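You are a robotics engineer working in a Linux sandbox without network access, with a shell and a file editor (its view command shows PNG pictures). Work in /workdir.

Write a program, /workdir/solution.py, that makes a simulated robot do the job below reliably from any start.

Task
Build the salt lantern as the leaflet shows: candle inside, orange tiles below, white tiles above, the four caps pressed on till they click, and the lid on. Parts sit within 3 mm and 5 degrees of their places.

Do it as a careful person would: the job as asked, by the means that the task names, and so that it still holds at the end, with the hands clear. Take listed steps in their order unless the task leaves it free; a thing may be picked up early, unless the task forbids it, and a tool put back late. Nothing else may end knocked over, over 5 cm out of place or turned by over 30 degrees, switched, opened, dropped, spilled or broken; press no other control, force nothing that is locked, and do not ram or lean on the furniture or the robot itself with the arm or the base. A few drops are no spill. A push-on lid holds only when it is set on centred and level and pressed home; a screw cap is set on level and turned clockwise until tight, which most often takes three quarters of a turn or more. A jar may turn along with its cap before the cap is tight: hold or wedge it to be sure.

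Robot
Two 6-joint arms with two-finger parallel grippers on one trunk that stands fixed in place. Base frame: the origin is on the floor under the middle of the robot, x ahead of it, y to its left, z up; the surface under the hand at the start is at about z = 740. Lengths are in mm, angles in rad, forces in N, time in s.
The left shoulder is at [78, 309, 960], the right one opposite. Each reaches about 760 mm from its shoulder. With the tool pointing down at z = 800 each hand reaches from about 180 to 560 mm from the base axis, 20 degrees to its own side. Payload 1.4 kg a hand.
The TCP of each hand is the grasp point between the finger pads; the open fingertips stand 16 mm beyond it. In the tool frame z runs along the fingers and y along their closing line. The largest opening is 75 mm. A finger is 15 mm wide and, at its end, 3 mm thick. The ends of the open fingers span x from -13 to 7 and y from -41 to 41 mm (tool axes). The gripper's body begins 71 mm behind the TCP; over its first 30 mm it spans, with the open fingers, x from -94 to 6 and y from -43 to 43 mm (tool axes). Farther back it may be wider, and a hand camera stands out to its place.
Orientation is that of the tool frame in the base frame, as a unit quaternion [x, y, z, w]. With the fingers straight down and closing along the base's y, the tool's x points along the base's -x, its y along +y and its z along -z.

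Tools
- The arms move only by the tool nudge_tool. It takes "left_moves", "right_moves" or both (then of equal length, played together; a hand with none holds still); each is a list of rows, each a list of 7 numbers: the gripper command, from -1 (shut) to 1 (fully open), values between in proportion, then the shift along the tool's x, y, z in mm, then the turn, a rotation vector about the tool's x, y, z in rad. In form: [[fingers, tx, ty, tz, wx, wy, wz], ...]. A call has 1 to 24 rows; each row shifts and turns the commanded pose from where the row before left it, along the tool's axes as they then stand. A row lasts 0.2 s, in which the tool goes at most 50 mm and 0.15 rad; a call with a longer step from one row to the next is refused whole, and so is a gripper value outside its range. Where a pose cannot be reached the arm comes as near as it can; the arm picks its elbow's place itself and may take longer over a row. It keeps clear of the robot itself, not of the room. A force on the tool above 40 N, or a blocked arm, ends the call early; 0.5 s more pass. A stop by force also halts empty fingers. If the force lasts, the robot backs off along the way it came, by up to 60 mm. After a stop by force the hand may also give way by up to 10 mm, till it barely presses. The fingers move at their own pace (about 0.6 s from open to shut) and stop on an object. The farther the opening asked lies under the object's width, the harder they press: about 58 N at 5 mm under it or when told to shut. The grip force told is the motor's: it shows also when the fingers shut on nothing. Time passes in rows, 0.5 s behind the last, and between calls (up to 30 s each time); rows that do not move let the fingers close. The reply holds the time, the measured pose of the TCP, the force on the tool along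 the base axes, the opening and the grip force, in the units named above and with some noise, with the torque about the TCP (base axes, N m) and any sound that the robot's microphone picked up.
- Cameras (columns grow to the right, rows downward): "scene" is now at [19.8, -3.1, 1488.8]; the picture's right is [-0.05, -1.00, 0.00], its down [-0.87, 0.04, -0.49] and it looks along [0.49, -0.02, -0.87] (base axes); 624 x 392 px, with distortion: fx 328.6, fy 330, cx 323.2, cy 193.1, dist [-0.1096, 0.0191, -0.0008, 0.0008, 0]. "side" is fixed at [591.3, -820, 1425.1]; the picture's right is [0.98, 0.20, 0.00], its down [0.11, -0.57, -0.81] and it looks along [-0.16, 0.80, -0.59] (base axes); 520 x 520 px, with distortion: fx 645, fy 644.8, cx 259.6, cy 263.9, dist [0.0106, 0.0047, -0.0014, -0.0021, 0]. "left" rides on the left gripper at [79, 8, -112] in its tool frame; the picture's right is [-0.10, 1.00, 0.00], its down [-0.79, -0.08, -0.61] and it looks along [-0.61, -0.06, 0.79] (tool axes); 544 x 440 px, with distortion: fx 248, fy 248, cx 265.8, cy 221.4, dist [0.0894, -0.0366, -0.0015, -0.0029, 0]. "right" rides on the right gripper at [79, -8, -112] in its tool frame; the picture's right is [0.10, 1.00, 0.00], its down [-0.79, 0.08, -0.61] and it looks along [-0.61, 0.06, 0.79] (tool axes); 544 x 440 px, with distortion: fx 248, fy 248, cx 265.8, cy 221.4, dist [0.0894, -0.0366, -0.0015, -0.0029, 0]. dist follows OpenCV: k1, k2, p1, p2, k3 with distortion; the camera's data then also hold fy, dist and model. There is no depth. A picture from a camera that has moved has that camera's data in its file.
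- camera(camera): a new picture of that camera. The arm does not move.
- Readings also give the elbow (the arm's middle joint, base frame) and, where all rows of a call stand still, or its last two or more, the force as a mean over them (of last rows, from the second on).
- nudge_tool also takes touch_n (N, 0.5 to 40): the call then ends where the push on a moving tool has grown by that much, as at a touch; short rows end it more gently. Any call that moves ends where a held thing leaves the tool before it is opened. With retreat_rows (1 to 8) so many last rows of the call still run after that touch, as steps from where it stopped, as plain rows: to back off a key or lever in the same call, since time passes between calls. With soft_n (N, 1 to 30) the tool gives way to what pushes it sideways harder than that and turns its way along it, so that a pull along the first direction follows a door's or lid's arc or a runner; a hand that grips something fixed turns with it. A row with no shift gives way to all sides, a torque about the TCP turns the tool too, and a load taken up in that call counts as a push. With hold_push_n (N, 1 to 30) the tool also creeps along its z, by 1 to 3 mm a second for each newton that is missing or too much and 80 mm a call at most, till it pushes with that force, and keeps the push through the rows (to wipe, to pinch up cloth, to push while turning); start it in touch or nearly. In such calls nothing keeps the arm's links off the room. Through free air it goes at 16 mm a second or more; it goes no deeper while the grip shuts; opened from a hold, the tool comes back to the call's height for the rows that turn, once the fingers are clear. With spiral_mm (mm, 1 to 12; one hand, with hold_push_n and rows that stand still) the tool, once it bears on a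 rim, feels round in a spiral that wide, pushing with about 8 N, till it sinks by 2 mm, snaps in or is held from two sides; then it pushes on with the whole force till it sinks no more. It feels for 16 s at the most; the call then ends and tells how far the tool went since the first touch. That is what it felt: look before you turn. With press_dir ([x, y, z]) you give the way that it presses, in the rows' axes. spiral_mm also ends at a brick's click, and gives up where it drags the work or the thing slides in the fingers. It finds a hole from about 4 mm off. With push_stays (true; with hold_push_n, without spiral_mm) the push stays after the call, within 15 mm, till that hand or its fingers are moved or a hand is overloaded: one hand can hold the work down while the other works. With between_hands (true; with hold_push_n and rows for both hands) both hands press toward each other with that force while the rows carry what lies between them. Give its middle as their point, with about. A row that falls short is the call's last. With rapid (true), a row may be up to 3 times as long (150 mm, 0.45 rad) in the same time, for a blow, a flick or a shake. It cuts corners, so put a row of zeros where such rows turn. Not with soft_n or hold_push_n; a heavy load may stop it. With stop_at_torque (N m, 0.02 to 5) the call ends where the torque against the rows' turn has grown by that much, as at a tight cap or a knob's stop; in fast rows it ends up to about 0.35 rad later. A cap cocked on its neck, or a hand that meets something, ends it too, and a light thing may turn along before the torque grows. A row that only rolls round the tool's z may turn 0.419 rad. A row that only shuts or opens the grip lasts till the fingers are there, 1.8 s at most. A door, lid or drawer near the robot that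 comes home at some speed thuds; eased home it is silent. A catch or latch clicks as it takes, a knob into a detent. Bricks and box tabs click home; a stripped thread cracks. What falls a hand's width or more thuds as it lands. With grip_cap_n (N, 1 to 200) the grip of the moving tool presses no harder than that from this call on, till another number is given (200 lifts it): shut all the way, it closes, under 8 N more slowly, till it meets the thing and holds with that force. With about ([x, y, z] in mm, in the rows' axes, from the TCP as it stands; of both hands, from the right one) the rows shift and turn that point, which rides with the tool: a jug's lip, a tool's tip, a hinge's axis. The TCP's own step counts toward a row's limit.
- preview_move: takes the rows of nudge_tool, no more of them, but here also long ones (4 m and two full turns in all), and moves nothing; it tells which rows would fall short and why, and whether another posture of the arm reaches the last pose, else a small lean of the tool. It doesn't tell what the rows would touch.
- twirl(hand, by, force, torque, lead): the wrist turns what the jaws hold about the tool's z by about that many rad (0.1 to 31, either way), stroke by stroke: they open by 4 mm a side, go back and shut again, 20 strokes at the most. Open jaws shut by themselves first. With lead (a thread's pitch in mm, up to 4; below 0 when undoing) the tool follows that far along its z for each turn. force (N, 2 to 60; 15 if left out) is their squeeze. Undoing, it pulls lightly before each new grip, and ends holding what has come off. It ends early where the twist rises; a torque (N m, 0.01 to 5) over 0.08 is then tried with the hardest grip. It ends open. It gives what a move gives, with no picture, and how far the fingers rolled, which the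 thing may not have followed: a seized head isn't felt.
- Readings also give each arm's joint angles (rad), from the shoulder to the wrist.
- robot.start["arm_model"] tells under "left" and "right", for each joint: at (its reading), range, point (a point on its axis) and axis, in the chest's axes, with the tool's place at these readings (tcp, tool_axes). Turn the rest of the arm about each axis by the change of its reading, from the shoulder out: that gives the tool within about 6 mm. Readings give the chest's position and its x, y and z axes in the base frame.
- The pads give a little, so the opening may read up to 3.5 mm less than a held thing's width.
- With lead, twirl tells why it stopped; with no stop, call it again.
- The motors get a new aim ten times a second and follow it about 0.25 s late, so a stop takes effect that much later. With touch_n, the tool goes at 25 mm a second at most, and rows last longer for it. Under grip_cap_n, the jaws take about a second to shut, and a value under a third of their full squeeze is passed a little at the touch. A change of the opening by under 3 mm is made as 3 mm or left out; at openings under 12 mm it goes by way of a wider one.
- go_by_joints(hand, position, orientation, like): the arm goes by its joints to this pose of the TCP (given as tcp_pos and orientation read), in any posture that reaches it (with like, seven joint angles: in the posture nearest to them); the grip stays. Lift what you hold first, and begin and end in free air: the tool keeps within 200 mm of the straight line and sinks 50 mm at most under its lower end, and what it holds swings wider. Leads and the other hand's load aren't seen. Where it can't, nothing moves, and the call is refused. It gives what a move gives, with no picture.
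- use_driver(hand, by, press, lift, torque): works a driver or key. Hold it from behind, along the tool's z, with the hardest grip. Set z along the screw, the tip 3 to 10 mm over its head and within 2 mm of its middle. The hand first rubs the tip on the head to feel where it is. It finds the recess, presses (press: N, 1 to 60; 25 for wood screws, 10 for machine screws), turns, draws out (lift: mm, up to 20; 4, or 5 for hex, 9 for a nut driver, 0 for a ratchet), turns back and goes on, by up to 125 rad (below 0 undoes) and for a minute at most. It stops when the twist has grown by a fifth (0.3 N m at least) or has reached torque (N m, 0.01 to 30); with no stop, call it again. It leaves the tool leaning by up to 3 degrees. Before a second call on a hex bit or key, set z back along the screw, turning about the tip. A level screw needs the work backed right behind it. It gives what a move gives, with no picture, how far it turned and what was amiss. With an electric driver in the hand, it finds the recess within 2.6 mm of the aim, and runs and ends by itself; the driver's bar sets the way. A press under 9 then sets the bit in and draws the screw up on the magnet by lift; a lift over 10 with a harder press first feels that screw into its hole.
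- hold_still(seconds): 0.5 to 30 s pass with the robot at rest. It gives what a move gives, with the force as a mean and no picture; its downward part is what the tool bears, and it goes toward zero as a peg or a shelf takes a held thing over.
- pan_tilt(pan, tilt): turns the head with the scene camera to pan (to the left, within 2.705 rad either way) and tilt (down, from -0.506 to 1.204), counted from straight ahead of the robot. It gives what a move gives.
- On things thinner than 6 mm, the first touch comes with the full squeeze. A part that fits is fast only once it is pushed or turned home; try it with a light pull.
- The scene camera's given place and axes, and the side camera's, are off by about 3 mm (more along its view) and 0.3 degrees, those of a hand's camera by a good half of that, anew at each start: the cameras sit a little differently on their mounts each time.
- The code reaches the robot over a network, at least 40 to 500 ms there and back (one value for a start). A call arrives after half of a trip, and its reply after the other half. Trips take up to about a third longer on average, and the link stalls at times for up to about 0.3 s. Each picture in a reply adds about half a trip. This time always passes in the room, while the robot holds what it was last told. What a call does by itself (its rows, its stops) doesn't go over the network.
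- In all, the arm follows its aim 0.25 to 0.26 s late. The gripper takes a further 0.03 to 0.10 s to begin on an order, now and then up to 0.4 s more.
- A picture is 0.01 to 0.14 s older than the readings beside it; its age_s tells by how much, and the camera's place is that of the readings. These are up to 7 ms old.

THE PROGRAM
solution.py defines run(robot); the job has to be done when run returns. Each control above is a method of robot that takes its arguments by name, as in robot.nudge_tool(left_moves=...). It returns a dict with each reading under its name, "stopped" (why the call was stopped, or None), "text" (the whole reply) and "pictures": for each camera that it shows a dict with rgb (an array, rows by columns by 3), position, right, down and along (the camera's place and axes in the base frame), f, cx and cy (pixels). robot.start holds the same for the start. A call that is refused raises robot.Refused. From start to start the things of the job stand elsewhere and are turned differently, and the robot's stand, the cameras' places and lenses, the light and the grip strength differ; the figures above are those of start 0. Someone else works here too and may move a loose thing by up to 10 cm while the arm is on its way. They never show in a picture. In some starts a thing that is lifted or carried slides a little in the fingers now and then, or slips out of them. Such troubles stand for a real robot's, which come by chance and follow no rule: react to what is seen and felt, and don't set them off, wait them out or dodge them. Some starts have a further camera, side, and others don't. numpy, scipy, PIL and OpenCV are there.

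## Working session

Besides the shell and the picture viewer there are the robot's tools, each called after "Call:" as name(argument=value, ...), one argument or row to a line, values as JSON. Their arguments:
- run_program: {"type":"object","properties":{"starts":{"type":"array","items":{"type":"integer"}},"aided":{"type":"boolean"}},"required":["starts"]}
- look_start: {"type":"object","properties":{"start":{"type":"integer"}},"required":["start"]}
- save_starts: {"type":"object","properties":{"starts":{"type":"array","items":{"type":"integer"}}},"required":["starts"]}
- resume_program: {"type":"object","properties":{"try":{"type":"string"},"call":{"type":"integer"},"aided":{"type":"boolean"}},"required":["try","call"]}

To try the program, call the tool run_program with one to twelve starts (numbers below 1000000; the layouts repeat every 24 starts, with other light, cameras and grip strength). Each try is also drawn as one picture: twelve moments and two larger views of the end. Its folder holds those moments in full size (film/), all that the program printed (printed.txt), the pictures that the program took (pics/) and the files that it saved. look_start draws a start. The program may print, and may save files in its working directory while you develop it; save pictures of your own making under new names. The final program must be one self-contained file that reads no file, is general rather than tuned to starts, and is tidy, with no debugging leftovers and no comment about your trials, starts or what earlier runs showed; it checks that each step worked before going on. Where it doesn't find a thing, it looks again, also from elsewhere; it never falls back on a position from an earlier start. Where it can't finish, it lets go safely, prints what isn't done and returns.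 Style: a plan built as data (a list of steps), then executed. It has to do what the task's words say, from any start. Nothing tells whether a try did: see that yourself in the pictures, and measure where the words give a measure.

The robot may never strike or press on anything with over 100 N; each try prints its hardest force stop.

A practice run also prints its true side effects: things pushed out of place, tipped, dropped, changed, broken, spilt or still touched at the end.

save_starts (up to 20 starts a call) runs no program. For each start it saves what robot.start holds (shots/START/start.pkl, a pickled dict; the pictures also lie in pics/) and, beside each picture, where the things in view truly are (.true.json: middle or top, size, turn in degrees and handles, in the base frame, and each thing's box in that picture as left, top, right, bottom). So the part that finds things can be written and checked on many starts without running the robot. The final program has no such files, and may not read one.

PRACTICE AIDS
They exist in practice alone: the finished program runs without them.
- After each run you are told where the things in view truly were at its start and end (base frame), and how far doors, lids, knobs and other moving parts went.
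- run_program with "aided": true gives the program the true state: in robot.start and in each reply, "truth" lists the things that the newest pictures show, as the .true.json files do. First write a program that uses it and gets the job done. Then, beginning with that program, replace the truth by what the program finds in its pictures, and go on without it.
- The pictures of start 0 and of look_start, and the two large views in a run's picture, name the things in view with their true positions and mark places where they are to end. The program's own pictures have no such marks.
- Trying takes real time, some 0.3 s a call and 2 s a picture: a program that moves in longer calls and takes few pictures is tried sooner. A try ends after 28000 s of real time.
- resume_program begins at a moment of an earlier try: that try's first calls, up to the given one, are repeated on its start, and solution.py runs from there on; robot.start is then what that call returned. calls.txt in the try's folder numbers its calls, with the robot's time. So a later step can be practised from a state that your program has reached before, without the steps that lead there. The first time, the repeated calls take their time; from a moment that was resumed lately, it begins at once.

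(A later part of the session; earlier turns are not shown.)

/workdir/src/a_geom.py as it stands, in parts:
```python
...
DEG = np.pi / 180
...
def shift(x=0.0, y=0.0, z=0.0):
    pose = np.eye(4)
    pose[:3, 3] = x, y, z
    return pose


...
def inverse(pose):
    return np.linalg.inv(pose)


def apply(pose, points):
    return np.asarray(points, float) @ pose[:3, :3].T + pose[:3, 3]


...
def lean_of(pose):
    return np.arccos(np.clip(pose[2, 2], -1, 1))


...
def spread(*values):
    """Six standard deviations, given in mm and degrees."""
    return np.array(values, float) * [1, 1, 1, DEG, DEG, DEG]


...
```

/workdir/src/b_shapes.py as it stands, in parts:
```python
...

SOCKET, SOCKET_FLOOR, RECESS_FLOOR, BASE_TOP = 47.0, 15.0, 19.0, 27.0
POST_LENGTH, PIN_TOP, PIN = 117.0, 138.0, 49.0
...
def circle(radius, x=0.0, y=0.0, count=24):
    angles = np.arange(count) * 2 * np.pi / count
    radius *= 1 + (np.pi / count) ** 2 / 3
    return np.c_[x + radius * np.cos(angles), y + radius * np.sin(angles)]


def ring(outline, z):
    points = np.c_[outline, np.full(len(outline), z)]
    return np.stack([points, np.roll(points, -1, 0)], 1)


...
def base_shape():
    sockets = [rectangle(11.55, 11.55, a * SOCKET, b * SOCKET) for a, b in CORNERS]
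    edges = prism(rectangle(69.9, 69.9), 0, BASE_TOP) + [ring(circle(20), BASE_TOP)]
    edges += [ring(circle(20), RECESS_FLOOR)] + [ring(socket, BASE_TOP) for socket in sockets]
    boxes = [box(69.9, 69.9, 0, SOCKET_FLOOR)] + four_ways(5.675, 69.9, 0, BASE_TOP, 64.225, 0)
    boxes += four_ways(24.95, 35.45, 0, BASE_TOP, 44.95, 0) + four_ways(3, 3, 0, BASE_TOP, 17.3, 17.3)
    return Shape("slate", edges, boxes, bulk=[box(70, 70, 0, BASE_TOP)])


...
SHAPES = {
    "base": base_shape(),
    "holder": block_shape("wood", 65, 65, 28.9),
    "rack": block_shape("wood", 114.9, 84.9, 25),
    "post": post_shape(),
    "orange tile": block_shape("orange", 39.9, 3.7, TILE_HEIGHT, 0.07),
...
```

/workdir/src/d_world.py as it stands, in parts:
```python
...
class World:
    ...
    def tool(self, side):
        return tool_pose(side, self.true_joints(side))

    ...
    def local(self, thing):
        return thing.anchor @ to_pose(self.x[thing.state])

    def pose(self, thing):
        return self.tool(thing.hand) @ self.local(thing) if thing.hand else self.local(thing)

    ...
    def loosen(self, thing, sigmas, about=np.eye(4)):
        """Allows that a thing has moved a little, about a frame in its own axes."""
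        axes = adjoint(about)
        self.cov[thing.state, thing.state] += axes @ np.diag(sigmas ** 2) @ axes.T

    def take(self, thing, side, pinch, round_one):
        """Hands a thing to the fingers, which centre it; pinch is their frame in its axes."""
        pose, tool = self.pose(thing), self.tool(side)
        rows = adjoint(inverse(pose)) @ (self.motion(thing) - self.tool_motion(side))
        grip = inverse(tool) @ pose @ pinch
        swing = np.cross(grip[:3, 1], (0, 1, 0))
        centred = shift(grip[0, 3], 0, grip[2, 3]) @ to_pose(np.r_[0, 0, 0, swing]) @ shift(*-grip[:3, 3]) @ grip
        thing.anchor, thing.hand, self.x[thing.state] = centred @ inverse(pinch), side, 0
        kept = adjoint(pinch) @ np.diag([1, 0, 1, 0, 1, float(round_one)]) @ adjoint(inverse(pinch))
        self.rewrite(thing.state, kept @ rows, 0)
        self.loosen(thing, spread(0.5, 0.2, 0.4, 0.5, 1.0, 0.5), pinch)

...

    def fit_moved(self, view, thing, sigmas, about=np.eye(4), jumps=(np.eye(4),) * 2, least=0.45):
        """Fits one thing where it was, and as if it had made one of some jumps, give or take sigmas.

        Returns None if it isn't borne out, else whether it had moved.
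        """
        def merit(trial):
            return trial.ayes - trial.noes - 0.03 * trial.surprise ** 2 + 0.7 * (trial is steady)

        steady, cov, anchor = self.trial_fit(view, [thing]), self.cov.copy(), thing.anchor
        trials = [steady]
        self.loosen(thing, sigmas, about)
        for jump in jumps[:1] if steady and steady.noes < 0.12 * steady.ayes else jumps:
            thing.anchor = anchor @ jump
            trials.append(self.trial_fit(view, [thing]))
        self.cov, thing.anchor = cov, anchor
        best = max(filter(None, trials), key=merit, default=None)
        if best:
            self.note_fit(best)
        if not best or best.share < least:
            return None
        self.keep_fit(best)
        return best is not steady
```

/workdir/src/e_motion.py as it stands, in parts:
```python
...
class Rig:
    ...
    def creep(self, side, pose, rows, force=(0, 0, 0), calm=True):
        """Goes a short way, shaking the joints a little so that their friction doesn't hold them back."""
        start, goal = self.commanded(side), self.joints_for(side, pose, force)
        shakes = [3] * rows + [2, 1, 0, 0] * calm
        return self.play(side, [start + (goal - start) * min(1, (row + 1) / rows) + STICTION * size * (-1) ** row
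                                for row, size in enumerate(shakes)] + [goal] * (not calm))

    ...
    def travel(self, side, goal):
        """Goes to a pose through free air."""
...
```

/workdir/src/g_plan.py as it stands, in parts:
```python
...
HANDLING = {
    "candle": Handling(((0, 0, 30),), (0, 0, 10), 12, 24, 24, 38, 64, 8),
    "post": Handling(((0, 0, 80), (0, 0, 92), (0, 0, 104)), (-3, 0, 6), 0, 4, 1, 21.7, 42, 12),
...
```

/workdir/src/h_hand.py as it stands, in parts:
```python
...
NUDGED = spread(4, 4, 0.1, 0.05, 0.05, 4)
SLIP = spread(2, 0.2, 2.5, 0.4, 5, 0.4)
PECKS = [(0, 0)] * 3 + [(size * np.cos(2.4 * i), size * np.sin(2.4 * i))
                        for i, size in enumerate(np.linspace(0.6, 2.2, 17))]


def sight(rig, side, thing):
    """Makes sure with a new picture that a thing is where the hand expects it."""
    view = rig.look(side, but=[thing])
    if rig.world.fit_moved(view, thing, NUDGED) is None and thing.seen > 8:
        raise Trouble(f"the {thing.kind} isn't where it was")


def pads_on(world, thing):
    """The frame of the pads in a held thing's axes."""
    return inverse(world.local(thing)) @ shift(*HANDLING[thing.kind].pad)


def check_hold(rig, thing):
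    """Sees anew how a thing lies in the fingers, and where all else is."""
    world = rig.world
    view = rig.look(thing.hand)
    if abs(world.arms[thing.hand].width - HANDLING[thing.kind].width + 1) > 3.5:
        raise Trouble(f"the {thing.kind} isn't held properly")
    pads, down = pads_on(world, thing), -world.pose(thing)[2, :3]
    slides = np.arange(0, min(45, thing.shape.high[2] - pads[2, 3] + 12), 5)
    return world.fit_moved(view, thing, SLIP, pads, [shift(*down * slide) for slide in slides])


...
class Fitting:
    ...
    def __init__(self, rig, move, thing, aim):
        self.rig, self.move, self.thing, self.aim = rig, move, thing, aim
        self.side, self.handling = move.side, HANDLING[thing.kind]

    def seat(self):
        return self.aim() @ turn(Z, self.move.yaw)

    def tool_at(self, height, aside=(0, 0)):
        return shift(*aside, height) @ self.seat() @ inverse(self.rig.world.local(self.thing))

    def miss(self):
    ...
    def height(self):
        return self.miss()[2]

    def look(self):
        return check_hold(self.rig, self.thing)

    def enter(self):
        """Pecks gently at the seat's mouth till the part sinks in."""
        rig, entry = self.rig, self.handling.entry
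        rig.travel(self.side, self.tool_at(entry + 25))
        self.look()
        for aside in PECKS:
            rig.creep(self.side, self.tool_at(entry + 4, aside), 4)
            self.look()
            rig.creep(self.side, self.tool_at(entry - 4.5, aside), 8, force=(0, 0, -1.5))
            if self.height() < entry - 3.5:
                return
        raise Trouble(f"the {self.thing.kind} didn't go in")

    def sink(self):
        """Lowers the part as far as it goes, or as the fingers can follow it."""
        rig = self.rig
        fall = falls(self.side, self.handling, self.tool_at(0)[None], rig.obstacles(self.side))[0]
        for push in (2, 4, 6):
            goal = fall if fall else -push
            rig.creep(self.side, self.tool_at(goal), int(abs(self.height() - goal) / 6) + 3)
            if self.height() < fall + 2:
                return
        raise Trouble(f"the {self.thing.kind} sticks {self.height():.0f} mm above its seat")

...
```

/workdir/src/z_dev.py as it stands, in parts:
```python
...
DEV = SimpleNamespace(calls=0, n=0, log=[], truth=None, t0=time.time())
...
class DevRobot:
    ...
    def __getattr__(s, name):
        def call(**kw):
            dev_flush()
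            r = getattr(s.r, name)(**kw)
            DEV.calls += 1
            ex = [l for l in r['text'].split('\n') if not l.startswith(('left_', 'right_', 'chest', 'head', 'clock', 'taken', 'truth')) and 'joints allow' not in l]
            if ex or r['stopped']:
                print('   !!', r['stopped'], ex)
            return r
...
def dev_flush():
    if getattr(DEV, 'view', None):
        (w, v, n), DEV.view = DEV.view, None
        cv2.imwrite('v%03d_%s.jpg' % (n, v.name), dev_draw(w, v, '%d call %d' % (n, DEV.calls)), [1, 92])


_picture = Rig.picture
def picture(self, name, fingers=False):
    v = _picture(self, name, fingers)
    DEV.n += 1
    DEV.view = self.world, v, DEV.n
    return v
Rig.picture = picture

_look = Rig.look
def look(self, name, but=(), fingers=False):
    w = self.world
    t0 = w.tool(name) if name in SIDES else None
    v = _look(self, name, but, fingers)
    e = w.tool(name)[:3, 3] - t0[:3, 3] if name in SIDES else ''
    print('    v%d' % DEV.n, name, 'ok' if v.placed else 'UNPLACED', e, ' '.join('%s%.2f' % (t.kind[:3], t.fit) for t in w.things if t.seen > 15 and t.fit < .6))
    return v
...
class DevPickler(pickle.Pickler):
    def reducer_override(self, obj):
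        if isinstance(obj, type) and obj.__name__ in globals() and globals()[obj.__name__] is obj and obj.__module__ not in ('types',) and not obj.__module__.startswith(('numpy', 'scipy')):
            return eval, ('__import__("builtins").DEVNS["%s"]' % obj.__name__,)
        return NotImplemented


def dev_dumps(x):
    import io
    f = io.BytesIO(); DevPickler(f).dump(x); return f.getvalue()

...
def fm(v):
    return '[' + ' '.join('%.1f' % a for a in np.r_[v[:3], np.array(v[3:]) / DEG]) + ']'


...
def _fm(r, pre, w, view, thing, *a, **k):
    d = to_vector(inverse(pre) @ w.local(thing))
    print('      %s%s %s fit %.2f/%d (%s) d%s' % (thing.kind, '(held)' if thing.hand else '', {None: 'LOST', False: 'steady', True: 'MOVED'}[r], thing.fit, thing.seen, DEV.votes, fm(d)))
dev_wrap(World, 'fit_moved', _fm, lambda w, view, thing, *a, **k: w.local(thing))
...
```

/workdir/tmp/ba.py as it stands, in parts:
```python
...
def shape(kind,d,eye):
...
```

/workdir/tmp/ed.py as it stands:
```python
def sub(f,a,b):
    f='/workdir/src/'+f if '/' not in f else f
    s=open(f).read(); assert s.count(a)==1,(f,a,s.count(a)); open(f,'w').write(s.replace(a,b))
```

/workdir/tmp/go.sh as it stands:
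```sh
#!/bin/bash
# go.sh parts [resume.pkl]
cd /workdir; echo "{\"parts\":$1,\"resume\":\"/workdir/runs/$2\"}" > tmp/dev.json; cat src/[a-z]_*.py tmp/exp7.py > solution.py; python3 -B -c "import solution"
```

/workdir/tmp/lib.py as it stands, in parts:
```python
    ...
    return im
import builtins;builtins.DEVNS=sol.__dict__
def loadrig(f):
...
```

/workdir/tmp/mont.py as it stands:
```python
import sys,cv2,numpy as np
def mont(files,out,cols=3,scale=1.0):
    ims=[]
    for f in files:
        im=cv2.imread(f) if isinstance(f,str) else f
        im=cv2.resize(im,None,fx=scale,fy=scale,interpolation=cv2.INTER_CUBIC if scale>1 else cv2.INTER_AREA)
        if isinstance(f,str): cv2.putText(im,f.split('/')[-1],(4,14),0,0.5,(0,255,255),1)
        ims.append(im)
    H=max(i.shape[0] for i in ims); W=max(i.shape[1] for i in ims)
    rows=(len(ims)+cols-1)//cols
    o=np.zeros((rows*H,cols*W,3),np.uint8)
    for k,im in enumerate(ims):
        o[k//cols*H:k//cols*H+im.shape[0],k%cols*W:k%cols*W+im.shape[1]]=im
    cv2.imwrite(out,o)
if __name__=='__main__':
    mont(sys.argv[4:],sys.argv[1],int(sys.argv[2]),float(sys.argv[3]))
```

Call:
run_program(
  starts=[14,10],
)

```text
start 14: the program ran to its end; ended at 82 s after 41 calls; force stops 0; side effects: lantern candle is still touched; picture: runs/013_start14/film.png
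truly, at the start (base frame, mm): battery candle middle [514.0, 347.0, 771.0], turned 180.0 degrees; grooved post middle [508.0, 172.0, 822.0], turned 2.0 degrees; grooved post middle [510.0, 102.0, 822.0], turned 2.0 degrees; grooved post middle [580.0, 104.0, 822.0], turned -178.0 degrees; grooved post middle [578.0, 174.0, 822.0], turned -178.0 degrees; orange salt tile middle [360.0, -212.0, 777.0], turned -9.0 degrees; orange salt tile middle [472.0, -270.0, 777.0], turned -9.0 degrees; orange salt tile middle [347.0, -291.0, 777.0], turned -9.0 degrees; orange salt tile middle [459.0, -349.0, 777.0], turned -9.0 degrees; white salt tile middle [478.0, -231.0, 777.0], turned -9.0 degrees; white salt tile middle [353.0, -251.0, 777.0], turned -9.0 degrees; white salt tile middle [466.0, -310.0, 777.0], turned -9.0 degrees; white salt tile middle [341.0, -330.0, 777.0], turned -9.0 degrees; walnut top frame middle [288.0, 86.0, 759.0], turned -116.0 degrees; brass lantern lid middle [493.0, 272.0, 755.0], turned 90.0 degrees; brass cap middle [415.0, -490.0, 748.0], turned -165.0 degrees
truly, at the end (base frame, mm): battery candle middle [479.0, -47.0, 791.0], turned 179.0 degrees; grooved post middle [508.0, 172.0, 822.0], turned 2.0 degrees; grooved post middle [510.0, 102.0, 822.0], turned 2.0 degrees; grooved post middle [580.0, 104.0, 822.0], turned -178.0 degrees; grooved post middle [578.0, 174.0, 822.0], turned -178.0 degrees; orange salt tile middle [360.0, -212.0, 777.0], turned -9.0 degrees; orange salt tile middle [472.0, -270.0, 777.0], turned -9.0 degrees; orange salt tile middle [347.0, -291.0, 777.0], turned -9.0 degrees; orange salt tile middle [459.0, -349.0, 777.0], turned -9.0 degrees; white salt tile middle [478.0, -231.0, 777.0], turned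 -9.0 degrees; white salt tile middle [353.0, -251.0, 777.0], turned -9.0 degrees; white salt tile middle [466.0, -310.0, 777.0], turned -9.0 degrees; white salt tile middle [341.0, -330.0, 777.0], turned -9.0 degrees; walnut top frame middle [288.0, 86.0, 759.0], turned -116.0 degrees; brass lantern lid middle [493.0, 272.0, 755.0], turned 90.0 degrees; brass cap middle [415.0, -490.0, 748.0], turned -165.0 degrees
    v2 left ok [ 3.01 -3.79  1.84] bas0.60
    v3 left ok [-1.18  1.22 -0.03] 
    v4 left ok [ 1.58  0.64 -2.5 ] 
    v5 right ok [5.16 5.29 2.66] 
    v6 right ok [ 0.48 -2.37  0.83] 
    v7 right ok [ 0.79 -1.11 -1.66] 
## state at call 19 candle
== take candle [520.9 349.0 740.0] left tilt 30 yaw 0 cost 0.4 pinch [0.0 0.0 30.0] t=42
    v8 left ok [ 2.55  2.3  -0.75] 
      candle steady fit 1.00/84 (8.8:0.0 s3.6) d[-0.0 0.4 -0.1 -0.0 -0.0 0.7]
    c23 creep err [-0.9 -0.6 -0.1]  F [0.1 0.1 0.1] 
    v9 left ok [ 0.24 -0.87  0.06] lid0.53
      candle MOVED fit 0.81/88 (7.4:1.4 s0.9) d[-0.9 0.2 -0.0 0.0 -0.0 0.2]
    c25 creep err [-1.6 -0.2 -1.0]  F [0.4 0.6 0.4] 
    c26 creep err [-0.4 -0.7 0.6]  F [-0.6 -0.5 0.2] 
    v10 left ok [0.12 0.64 0.21] lid0.52
      candle steady fit 0.88/88 (7.7:1.1 s1.2) d[-0.2 -0.0 -0.0 0.0 -0.0 0.3]
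    c28 grip 0 -> 37.1, tool moved [0.2 0.6 0.5]
    v11 left ok [ 0.01 -0.39 -0.15] lid0.53
      candle(held) steady fit 0.98/60 (7.5:0.2 s3.8) d[-0.2 0.3 0.9 0.3 2.5 -0.5]
    c30 creep err [-0.2 0.2 0.7]  F [-1.1 0.0 -0.3] 
    v12 left ok [ 0.19 -0.17 -0.85] 
      candle(held) steady fit 0.98/59 (7.4:0.2 s1.6) d[0.3 -0.3 -0.1 -0.4 0.0 0.0]
    v13 left ok [-2.21 -0.7  -4.23] 
      candle(held) steady fit 0.91/59 (6.9:0.7 s1.1) d[-0.1 0.0 0.0 0.0 -0.0 -0.0]
    c36 creep err [-1.3 0.2 0.3] miss [-1.4 0.1 12.3 -0.0 0.1 -0.4] F [-0.1 0.6 -0.3] 
    v14 left ok [-0.5  -0.32 -0.65] rac0.59
      candle(held) steady fit 0.98/59 (7.4:0.2 s0.9) d[-0.1 0.0 0.0 0.0 0.0 0.0]
    c38 creep err [-0.5 0.2 0.2] miss [-0.7 0.2 3.7 0.0 0.2 -0.1] F [1.0 -0.4 1.4] (0, 0, -1.5)
    c39 creep err [-0.6 0.1 4.3] miss [-0.6 0.1 2.3 0.0 -0.1 -0.2] F [-0.4 1.7 0.4] 
    c40 creep err [-0.5 0.2 6.3] miss [-0.5 0.1 2.3 -0.1 -0.1 -0.1] F [-0.5 -0.7 4.0] 
    c41 creep err [-0.4 0.2 8.2] miss [-0.2 0.2 2.2 0.0 -0.3 -0.2] F [-0.1 -0.1 2.6] 
TROUBLE the candle sticks 2 mm above its seat
Traceback (most recent call last):
  File "solution.py", line 1780, in run
    try: build_in(rig,step)
         ~~~~~~~~^^^^^^^^^^
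  File "solution.py", line 1738, in new
    r = old(*a, **k)
  File "solution.py", line 1635, in build_in
    action(fitting)
    ~~~~~~^^^^^^^^^
  File "solution.py", line 1537, in sink
    raise Trouble(f"the {self.thing.kind} sticks {self.height():.0f} mm above its seat")
<run_path>.Trouble: the candle sticks 2 mm above its seat

start 10: the program ran to its end; ended at 298 s after 160 calls; force stops 0; side effects: lantern post is still touched; picture: runs/013_start10/film.png
truly, at the start (base frame, mm): battery candle middle [227.0, 327.0, 771.0], turned -108.0 degrees; grooved post middle [476.0, 250.0, 822.0], turned 14.0 degrees; grooved post middle [493.0, 182.0, 822.0], turned 14.0 degrees; grooved post middle [561.0, 199.0, 822.0], turned -166.0 degrees; grooved post middle [544.0, 267.0, 822.0], turned -166.0 degrees; orange salt tile middle [332.0, -184.0, 777.0], turned -3.0 degrees; orange salt tile middle [450.0, -230.0, 777.0], turned -3.0 degrees; orange salt tile middle [328.0, -264.0, 777.0], turned -3.0 degrees; orange salt tile middle [445.0, -310.0, 777.0], turned -3.0 degrees; white salt tile middle [452.0, -190.0, 777.0], turned -3.0 degrees; white salt tile middle [330.0, -224.0, 777.0], turned -3.0 degrees; white salt tile middle [447.0, -270.0, 777.0], turned -3.0 degrees; white salt tile middle [325.0, -304.0, 777.0], turned -3.0 degrees; walnut top frame middle [345.0, 230.0, 759.0], turned -93.0 degrees; brass lantern lid middle [464.0, 393.0, 755.0], turned 140.0 degrees; brass cap middle [220.0, -72.0, 748.0], turned -128.0 degrees
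truly, at the end (base frame, mm): battery candle middle [429.0, 3.0, 792.0], turned 164.0 degrees; grooved post middle [476.0, 249.0, 822.0], turned 14.0 degrees; grooved post middle [383.0, -44.0, 824.0], turned 0.0 degrees; grooved post middle [477.0, -44.0, 824.0], turned 90.0 degrees; grooved post middle [474.0, 54.0, 837.0], turned 180.0 degrees; orange salt tile middle [332.0, -184.0, 777.0], turned -3.0 degrees; orange salt tile middle [450.0, -230.0, 777.0], turned -3.0 degrees; orange salt tile middle [328.0, -264.0, 777.0], turned -3.0 degrees; orange salt tile middle [445.0, -310.0, 777.0], turned -3.0 degrees; white salt tile middle [452.0, -190.0, 777.0], turned -3.0 degrees; white salt tile middle [330.0, -224.0, 777.0], turned -3.0 degrees; white salt tile middle [447.0, -270.0, 777.0], turned -3.0 degrees; white salt tile middle [325.0, -304.0, 777.0], turned -3.0 degrees; walnut top frame middle [345.0, 230.0, 759.0], turned -93.0 degrees; brass lantern lid middle [464.0, 393.0, 755.0], turned 140.0 degrees; brass cap middle [220.0, -72.0, 748.0], turned -128.0 degrees
    v49 left ok [0.63 0.81 0.19] 
      post(held) steady fit 0.76/192 (6.3:2.9 s0.5) d[0.0 -0.0 0.1 0.0 0.1 -0.0]
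    c142 creep err [-1.2 3.1 3.5] miss [0.5 -2.1 11.0 -0.3 0.0 -0.1] F [0.3 -0.6 2.4] (0, 0, -1.5)
    c143 creep err [-1.4 2.5 2.0] miss [0.8 -4.3 18.0 -0.1 0.0 -0.1] F [0.2 0.6 -0.5] 
    v50 left ok [-0.09  0.11 -0.14] 
      post(held) steady fit 0.77/192 (6.3:2.8 s0.4) d[0.0 0.0 0.0 0.0 0.0 -0.1]
    c145 creep err [-1.5 2.8 3.5] miss [1.2 -4.8 10.9 -0.2 -0.1 -0.1] F [0.9 -0.7 2.9] (0, 0, -1.5)
    c146 creep err [0.0 2.1 1.3] miss [1.3 -1.1 17.3 0.1 0.1 0.0] F [-1.9 -0.3 -0.2] 
    v51 left ok [-0.17 -0.25  0.1 ] 
      post(held) steady fit 0.83/192 (7.0:2.1 s0.5) d[0.0 -0.0 0.0 -0.0 -0.0 -0.0]
    c148 creep err [-1.2 2.1 3.1] miss [2.5 -1.5 10.6 -0.2 0.1 -0.2] F [-0.1 0.8 0.4] (0, 0, -1.5)
    c149 creep err [-0.1 1.9 1.3] miss [-2.2 -1.7 17.3 -0.1 0.2 0.0] F [1.3 -0.4 0.0] 
    v52 left ok [0.55 0.92 0.18] 
      post(held) steady fit 0.78/192 (6.5:2.6 s0.3) d[0.0 -0.0 -0.0 -0.0 -0.0 -0.0]
    c151 creep err [-1.9 3.5 3.4] miss [0.4 -3.9 10.9 -0.4 -0.2 0.1] F [0.1 -0.4 3.5] (0, 0, -1.5)
    c152 creep err [0.1 2.7 0.6] miss [0.8 -4.5 16.6 -0.1 0.1 0.0] F [2.3 -0.5 -0.3] 
    v53 left ok [-0.15 -0.19 -0.27] 
      post(held) steady fit 0.79/192 (6.4:2.8 s0.1) d[-0.0 -0.0 -0.0 -0.0 -0.0 -0.0]
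    c154 creep err [-1.5 3.7 3.5] miss [2.5 -5.5 11.0 -0.1 0.1 -0.0] F [0.9 -1.1 1.9] (0, 0, -1.5)
    c155 creep err [-1.4 2.5 2.0] miss [1.8 -0.5 18.0 -0.1 -0.0 -0.1] F [-0.7 0.7 -0.4] 
    v54 left ok [ 0.31  0.38 -0.09] 
      post(held) steady fit 0.81/192 (6.8:2.3 s0.2) d[-0.0 -0.0 0.0 -0.0 0.0 -0.0]
    c157 creep err [-1.8 4.0 3.2] miss [2.4 -2.9 10.7 -0.6 -0.2 -0.1] F [-0.4 0.8 -0.3] (0, 0, -1.5)
    c158 creep err [-1.4 4.6 0.8] miss [0.2 -6.1 16.8 -0.0 -0.3 0.0] F [-0.5 -0.8 -0.5] 
    v55 left ok [-0.12 -0.4  -0.17] 
      post(held) steady fit 0.80/193 (6.6:2.5 s0.2) d[0.0 -0.0 0.0 -0.0 0.0 -0.0]
    c160 creep err [-1.7 2.9 3.5] miss [0.3 -4.7 11.0 -0.2 -0.2 -0.3] F [-1.6 0.4 0.7] (0, 0, -1.5)
TROUBLE the post didn't go in
Traceback (most recent call last):
  File "solution.py", line 1780, in run
    try: build_in(rig,step)
         ~~~~~~~~^^^^^^^^^^
  File "solution.py", line 1738, in new
    r = old(*a, **k)
  File "solution.py", line 1635, in build_in
    action(fitting)
    ~~~~~~^^^^^^^^^
  File "solution.py", line 1526, in enter
    raise Trouble(f"the {self.thing.kind} didn't go in")
<run_path>.Trouble: the post didn't go in
```

```bash
cd /workdir/runs/013_start10 && awk '/== take/{n++} n==4' printed.txt | head -42 | cut -c1-140; grep -E "==|MOVED|-1.5\)" printed.txt | head -16 | cut -c1-140; python3 ../../tmp/mont.py ../../tmp/a.png 3 1.15 v03[3-6]*.jpg ../013_start14/v01[01]*.jpg
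```

```text
== take post [545.6 268.0 752.9] left tilt 30 yaw 0 cost 1.0 pinch [0.0 0.0 104.0] t=145
    v30 left ok [ 0.14 -2.42  0.66] 
      post steady fit 0.95/120 (8.7:0.8 s1.3) d[-0.0 -0.0 0.0 -0.0 0.0 -0.0]
    c88 creep err [0.4 0.2 0.9]  F [-0.6 -0.5 -0.1] 
    v31 left ok [-0.01  0.5   0.06] 
      post MOVED fit 0.85/99 (6.9:1.7 s0.4) d[0.5 -0.2 0.0 -0.0 0.0 0.4]
    c90 creep err [-0.3 0.1 1.6]  F [0.3 0.1 0.0] 
    c91 creep err [0.6 -0.2 -1.5]  F [0.8 0.4 -0.4] 
    c92 creep err [-0.1 0.5 0.2]  F [0.1 -0.3 -0.4] 
    v32 left ok [-0.11  0.18 -0.14] 
      post MOVED fit 0.84/95 (6.8:1.5 s0.5) d[0.3 -0.1 0.0 -0.0 0.0 0.3]
    c94 grip 0 -> 21.3, tool moved [-0.1 -0.6 0.0]
    v33 left ok [0.03 0.64 0.11] 
      post(held) steady fit 0.77/56 (3.4:1.4 s0.9) d[1.0 -0.0 0.1 0.0 -0.6 -0.1]
    c96 creep err [0.2 0.2 0.8]  F [2.5 -0.6 -0.8] 
    v34 left ok [ 0.13 -0.52 -0.05] 
      post(held) steady fit 0.91/154 (5.6:1.5 s1.0) d[-0.2 0.4 -0.1 0.2 -0.2 -0.2]
    v35 left ok [ 0.57  1.45 -0.32] 
      post(held) steady fit 0.89/203 (7.7:1.6 s0.8) d[-0.4 0.0 -0.1 -0.0 0.0 0.0]
    c101 creep err [0.2 -0.3 0.6] miss [-0.7 0.0 16.7 -0.2 0.3 -0.1] F [-0.1 -0.1 -0.3] 
    v36 left ok [-0.29 -0.22 -0.3 ] 
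      post(held) MOVED fit 0.80/189 (6.8:2.4 s2.4) d[-6.7 0.6 -0.7 0.3 2.7 -0.1]
    c103 creep err [1.1 -0.5 2.6] miss [-2.4 0.8 10.2 0.2 0.7 -0.2] F [0.3 0.3 3.2] (0, 0, -1.5)
    c104 creep err [0.8 -0.9 0.2] miss [-1.4 0.7 16.3 -0.2 0.3 -0.1] F [0.5 -0.4 -0.4] 
    v37 left ok [-0.3  -0.08  0.19] 
      post(held) steady fit 0.78/189 (6.8:2.4 s0.6) d[-0.1 -0.0 -0.0 -0.0 -0.0 -0.0]
    c106 creep err [-0.8 0.2 2.9] miss [0.5 0.2 10.4 0.2 0.2 -0.1] F [-0.3 -0.2 3.0] (0, 0, -1.5)
    c107 creep err [-0.5 -0.1 -1.1] miss [0.5 -0.2 14.9 -0.1 -0.0 -0.1] F [0.7 0.2 -1.1] 
    v38 left ok [ 0.21 -0.04 -0.21] 
      post(held) steady fit 0.74/189 (6.6:2.6 s0.3) d[-0.0 -0.0 -0.0 -0.0 -0.0 -0.0]
    c109 creep err [-1.1 0.8 2.8] miss [1.2 -0.5 10.3 0.1 -0.1 -0.2] F [-0.7 -0.4 3.5] (0, 0, -1.5)
    c110 creep err [0.3 0.9 -0.6] miss [-1.2 -1.0 15.5 -0.0 0.2 -0.3] F [0.5 -0.2 0.3] 
    v39 left ok [ 0.3   0.28 -0.11] 
      post(held) steady fit 0.74/189 (6.6:2.6 s0.4) d[-0.0 -0.0 -0.0 -0.0 -0.0 -0.0]
    c112 creep err [-0.3 1.1 2.9] miss [-0.8 -0.7 10.5 0.2 0.3 -0.1] F [-0.3 -0.7 2.9] (0, 0, -1.5)
    c113 creep err [0.0 1.4 -0.7] miss [0.3 -1.6 15.4 0.1 0.1 0.0] F [0.2 0.2 -1.1] 
    v40 left ok [-0.01 -0.32  0.03] 
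      post(held) steady fit 0.72/189 (6.3:2.9 s0.4) d[-0.0 -0.0 -0.0 -0.0 -0.0 -0.0]
    c115 creep err [-1.4 0.8 3.0] miss [1.5 -1.3 10.5 -0.0 0.2 -0.2] F [0.1 -0.2 2.0] (0, 0, -1.5)
    c116 creep err [-0.8 1.7 0.9] miss [0.8 -1.0 16.9 -0.1 -0.0 0.1] F [-1.4 0.4 -0.2] 
    v41 left ok [0.12 0.51 0.14] 
      post(held) steady fit 0.71/189 (6.2:3.0 s0.5) d[-0.0 -0.0 -0.0 -0.0 -0.0 -0.0]
== take candle [233.4 325.9 740.0] left tilt 25 yaw -90 cost 0.9 pinch [0.0 0.0 30.0] t=42
      candle(held) MOVED fit 0.99/54 (6.9:0.1 s1.0) d[0.0 -1.2 0.3 -3.9 0.1 -0.0]
    c35 creep err [-0.3 -0.0 0.4] miss [0.2 -0.3 3.9 -0.0 -0.2 -0.3] F [-0.8 -0.4 0.2] (0, 0, -1.5)
== take post [497.3 181.5 753.0] left tilt 30 yaw 0 cost 1.0 pinch [0.0 0.0 104.0] t=75
      post MOVED fit 0.88/235 (8.1:1.9 s0.7) d[0.6 0.2 0.0 0.0 0.0 1.3]
      post(held) MOVED fit 0.94/161 (7.5:0.8 s1.1) d[-3.0 0.5 -0.9 0.4 2.1 0.1]
      post(held) MOVED fit 1.00/185 (9.1:0.1 s1.3) d[4.7 -0.3 0.3 -0.2 -2.2 0.6]
    c55 creep err [0.9 1.0 -2.7] miss [0.8 1.3 4.8 0.2 0.0 0.1] F [1.8 -2.8 -0.5] (0, 0, -1.5)
== take post [564.4 198.8 752.8] left tilt 35 yaw 0 cost 1.1 pinch [0.0 0.0 104.0] t=107
    c78 creep err [-0.9 -0.1 -4.3] miss [0.1 1.5 3.2 0.3 -0.1 -0.1] F [-1.1 -0.8 -0.1] (0, 0, -1.5)
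== take post [545.6 268.0 752.9] left tilt 30 yaw 0 cost 1.0 pinch [0.0 0.0 104.0] t=145
      post MOVED fit 0.85/99 (6.9:1.7 s0.4) d[0.5 -0.2 0.0 -0.0 0.0 0.4]
      post MOVED fit 0.84/95 (6.8:1.5 s0.5) d[0.3 -0.1 0.0 -0.0 0.0 0.3]
      post(held) MOVED fit 0.80/189 (6.8:2.4 s2.4) d[-6.7 0.6 -0.7 0.3 2.7 -0.1]
    c103 creep err [1.1 -0.5 2.6] miss [-2.4 0.8 10.2 0.2 0.7 -0.2] F [0.3 0.3 3.2] (0, 0, -1.5)
    c106 creep err [-0.8 0.2 2.9] miss [0.5 0.2 10.4 0.2 0.2 -0.1] F [-0.3 -0.2 3.0] (0, 0, -1.5)
```

View /workdir/tmp/a.png

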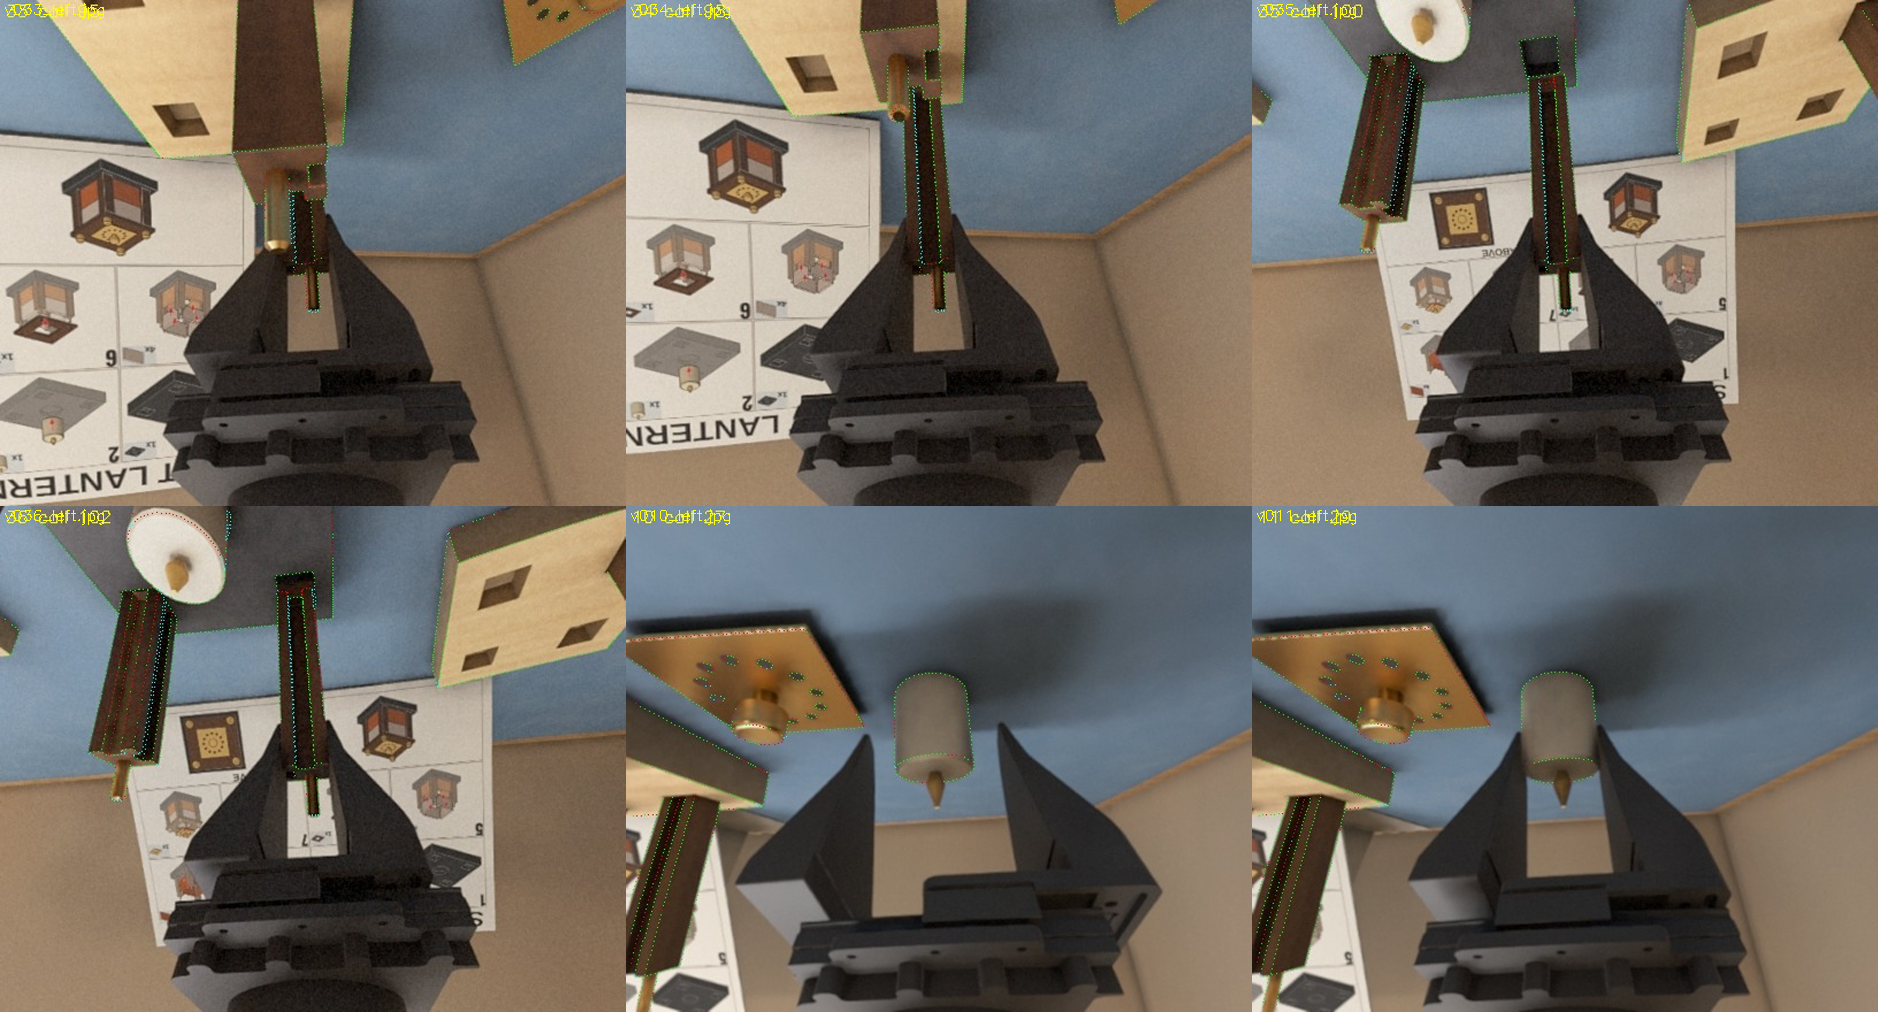

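```bash
cd /workdir && df -h . | tail -1; du -sh runs; head -c 900 shots/0/pics/000_scene.true.json; echo; ls runs/013_start10/pics | head -20 | tr '\n' ' '; cat runs/013_start10/pics/008_left.json | head -c 700
```

```text
/dev/vda        252G  1.9G   80G   3% /
263M	runs
{"time_s": 0.0, "things": [{"name": "battery candle", "centre": [574.0, 345.0, 771.0], "size": [38.0, 38.0, 62.0], "yaw": 95.0, "tilt": 0, "foot_top_z": [740.0, 802.0], "box": [179, 142, 198, 162]}, {"name": "grooved post", "centre": [497.0, 186.0, 822.0], "size": [22.0, 22.0, 138.0], "yaw": 5.0, "tilt": 0, "foot_top_z": [753.0, 891.0], "box": [229, 142, 248, 176]}, {"name": "grooved post", "centre": [503.0, 116.0, 822.0], "size": [22.0, 22.0, 138.0], "yaw": 5.0, "tilt": 0, "foot_top_z": [753.0, 891.0], "box": [258, 138, 274, 173]}, {"name": "grooved post", "centre": [573.0, 121.0, 822.0], "size": [22.0, 22.0, 138.0], "yaw": -175.0, "tilt": 0, "foot_top_z": [753.0, 891.0], "box": [257, 114, 273, 151]}, {"name": "grooved post", "centre": [567.0, 191.0, 822.0], "size": [22.0, 22.0, 138.0], "yaw": -175.0, "tilt": 0, "foot_top_z": [753.0, 891.0], "box": [229, 118, 247, 154]}, {"name": "orang
000_left.json 000_left.png 000_right.json 000_right.png 000_scene.json 000_scene.png 000_side.json 000_side.png 006_scene.json 006_scene.png 009_left.json 009_left.png 011_left.json 011_left.png 014_left.json 014_left.png 018_right.json 018_right.png 020_right.json 020_right.png cat: runs/013_start10/pics/008_left.json: No such file or directory
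```

```bash
cd /workdir/tmp && python3 - <<'E'
from ed import sub
sub('b_shapes.py','47.0, 15.0, 19.0, 27.0','47.0, 15.0, 20.0, 27.0')
sub('b_shapes.py','ring(circle(20), RECESS_FLOOR)','ring(circle(20), RECESS_FLOOR - 1)')
sub('g_plan.py','38, 64, 8)','38, 64, 7)')
sub('d_world.py','spread(0.5, 0.2, 0.4, 0.5, 1.0, 0.5), pinch','spread(0.3, 0.2, 0.3, 0.4, 0.4, 0.4), pinch')
sub('d_world.py','''jumps=(np.eye(4),) * 2, least=0.45):''','''jumps=(np.eye(4),) * 2, doubt=1.5, least=0.45):''')
sub('d_world.py','+ 0.7 * (trial is steady)','+ doubt * (trial is steady)')
sub('d_world.py','''        trials = [steady]
''','''        trials = DEV.trials = [steady]
''')
sub('h_hand.py','''PECKS = [(0, 0)] * 3 + [(size * np.cos(2.4 * i), size * np.sin(2.4 * i))
                        for i, size in enumerate(np.linspace(0.6, 2.2, 17))]
''','''# Where to peck, ahead and aside: a hand's camera is least sure along its own line of sight.
PECKS = [[(0, 0), (0, 0), (-1.3, 0), (1.3, 0)], [(0, 0), (-2.5, 0), (2.5, 0), (-1, 0.8), (-1, -0.8)],
         [(0, 0), (-4, 0), (4, 0), (1, 0.8), (1, -0.8), (-5.5, 0), (5.5, 0)]]
''')
sub('h_hand.py','SLIP = spread(2, 0.2, 2.5, 0.4, 5, 0.4)','SLIP = spread(1.2, 0.15, 2.5, 0.3, 2.5, 0.3)')
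sub('h_hand.py','def check_hold(rig, thing):','def check_hold(rig, thing, doubt=1.5):')
sub('h_hand.py','for slide in slides])','for slide in slides], doubt)')
sub('h_hand.py','''        return shift(*aside, height) @ self.seat() @ inverse(self.rig.world.local(self.thing))
''','''        tool = self.seat() @ inverse(self.rig.world.local(self.thing))
        across = tool[:3, 1] * [1, 1, 0]
        return shift(*aside[0] * np.cross(across, (0, 0, 1)) + aside[1] * across + (0, 0, height)) @ tool
''')
sub('h_hand.py','''    def look(self):
        return check_hold(self.rig, self.move, self.thing)
''' .replace('self.move, ',''),'')
sub('h_hand.py','''        rig.travel(self.side, self.tool_at(entry + 25))
        self.look()
        for aside in PECKS:
            rig.creep(self.side, self.tool_at(entry + 4, aside), 4)
            self.look()
            rig.creep(self.side, self.tool_at(entry - 4.5, aside), 8, force=(0, 0, -1.5))
            if self.height() < entry - 3.5:
                return
''','''        for pecks in PECKS:
            rig.travel(self.side, self.tool_at(entry + 25))
            check_hold(rig, self.thing)
            for aside in pecks:
                rig.creep(self.side, self.tool_at(entry + 4, aside), 4)
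                if check_hold(rig, self.thing, doubt=4):
                    break
                rig.creep(self.side, self.tool_at(entry - 4.5, aside), 8, force=(0, 0, -1.5))
                if self.height() < entry - 3.5:
                    return
            rig.creep(self.side, self.tool_at(entry + 8), 4, calm=False)
            rig.world.loosen(self.thing, SLIP / 2, pads_on(rig.world, self.thing))
''')
sub('h_hand.py','''        for push in (2, 4, 6):
            goal = fall if fall else -push
            rig.creep(self.side, self.tool_at(goal), int(abs(self.height() - goal) / 6) + 3)
            if self.height() < fall + 2:
''','''        for push, tolerance in ((2, 2), (5, 2), (8, 3.5)):
            goal = fall if fall else -push
            rig.creep(self.side, self.tool_at(goal), int(abs(self.height() - goal) / 6) + 3)
            if self.height() < fall + tolerance:
''')
sub('z_dev.py','''            DEV.calls += 1
''','''            DEV.calls += 1
            if name == 'camera': DEV.truth = r.get('truth')
''')
sub('z_dev.py','''    print('      %s%s %s fit''','''    tr = [t for t in (DEV.truth['things'] if isinstance(DEV.truth, dict) else DEV.truth or []) if thing.kind.split()[-1] in t['name']]
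    c = apply(w.pose(thing), thing.shape.centre); tt = ''
    if tr:
        t = min(tr, key=lambda t: np.linalg.norm(t['centre'] - c))
        if np.linalg.norm(t['centre'] - c) < 40: tt = 'TRUE %s tilt %s/%.1f' % (fm(t['centre'] - c), t['tilt'], lean_of(w.pose(thing)) / DEG)
    st = DEV.trials[0]
    if r is not False and st: tt += ' was %.1f:%.1f' % (st.ayes, st.noes)
    print('      %s%s %s fit''')
sub('z_dev.py','DEV.votes, fm(d)))','DEV.votes, fm(d)), tt)')
sub('z_dev.py','''    def reducer_override(self, obj):
''','''    def reducer_override(self, obj):
        if isinstance(obj, Shape):
            for k, v in SHAPES.items():
                if v is obj: return eval, ('__import__("builtins").DEVNS["SHAPES"]["%s"]' % k,)
''')
sub('z_dev.py','''    v = _picture(self, name, fingers)
    DEV.n += 1
''','''    DEV.n += 1
    dev_flush(); state = dev_dumps((self.world, self.room))
    v = _picture(self, name, fingers)
    open('w%03d_%03d_%s.pkl' % (DEV.n, DEV.calls, name), 'wb').write(state)
''')
E
sed -i 's/^import builtins;/sol.DEV=types.SimpleNamespace();import builtins;/' lib.py; cd ..; tmp/go.sh 30
```

```text
(no output)
```

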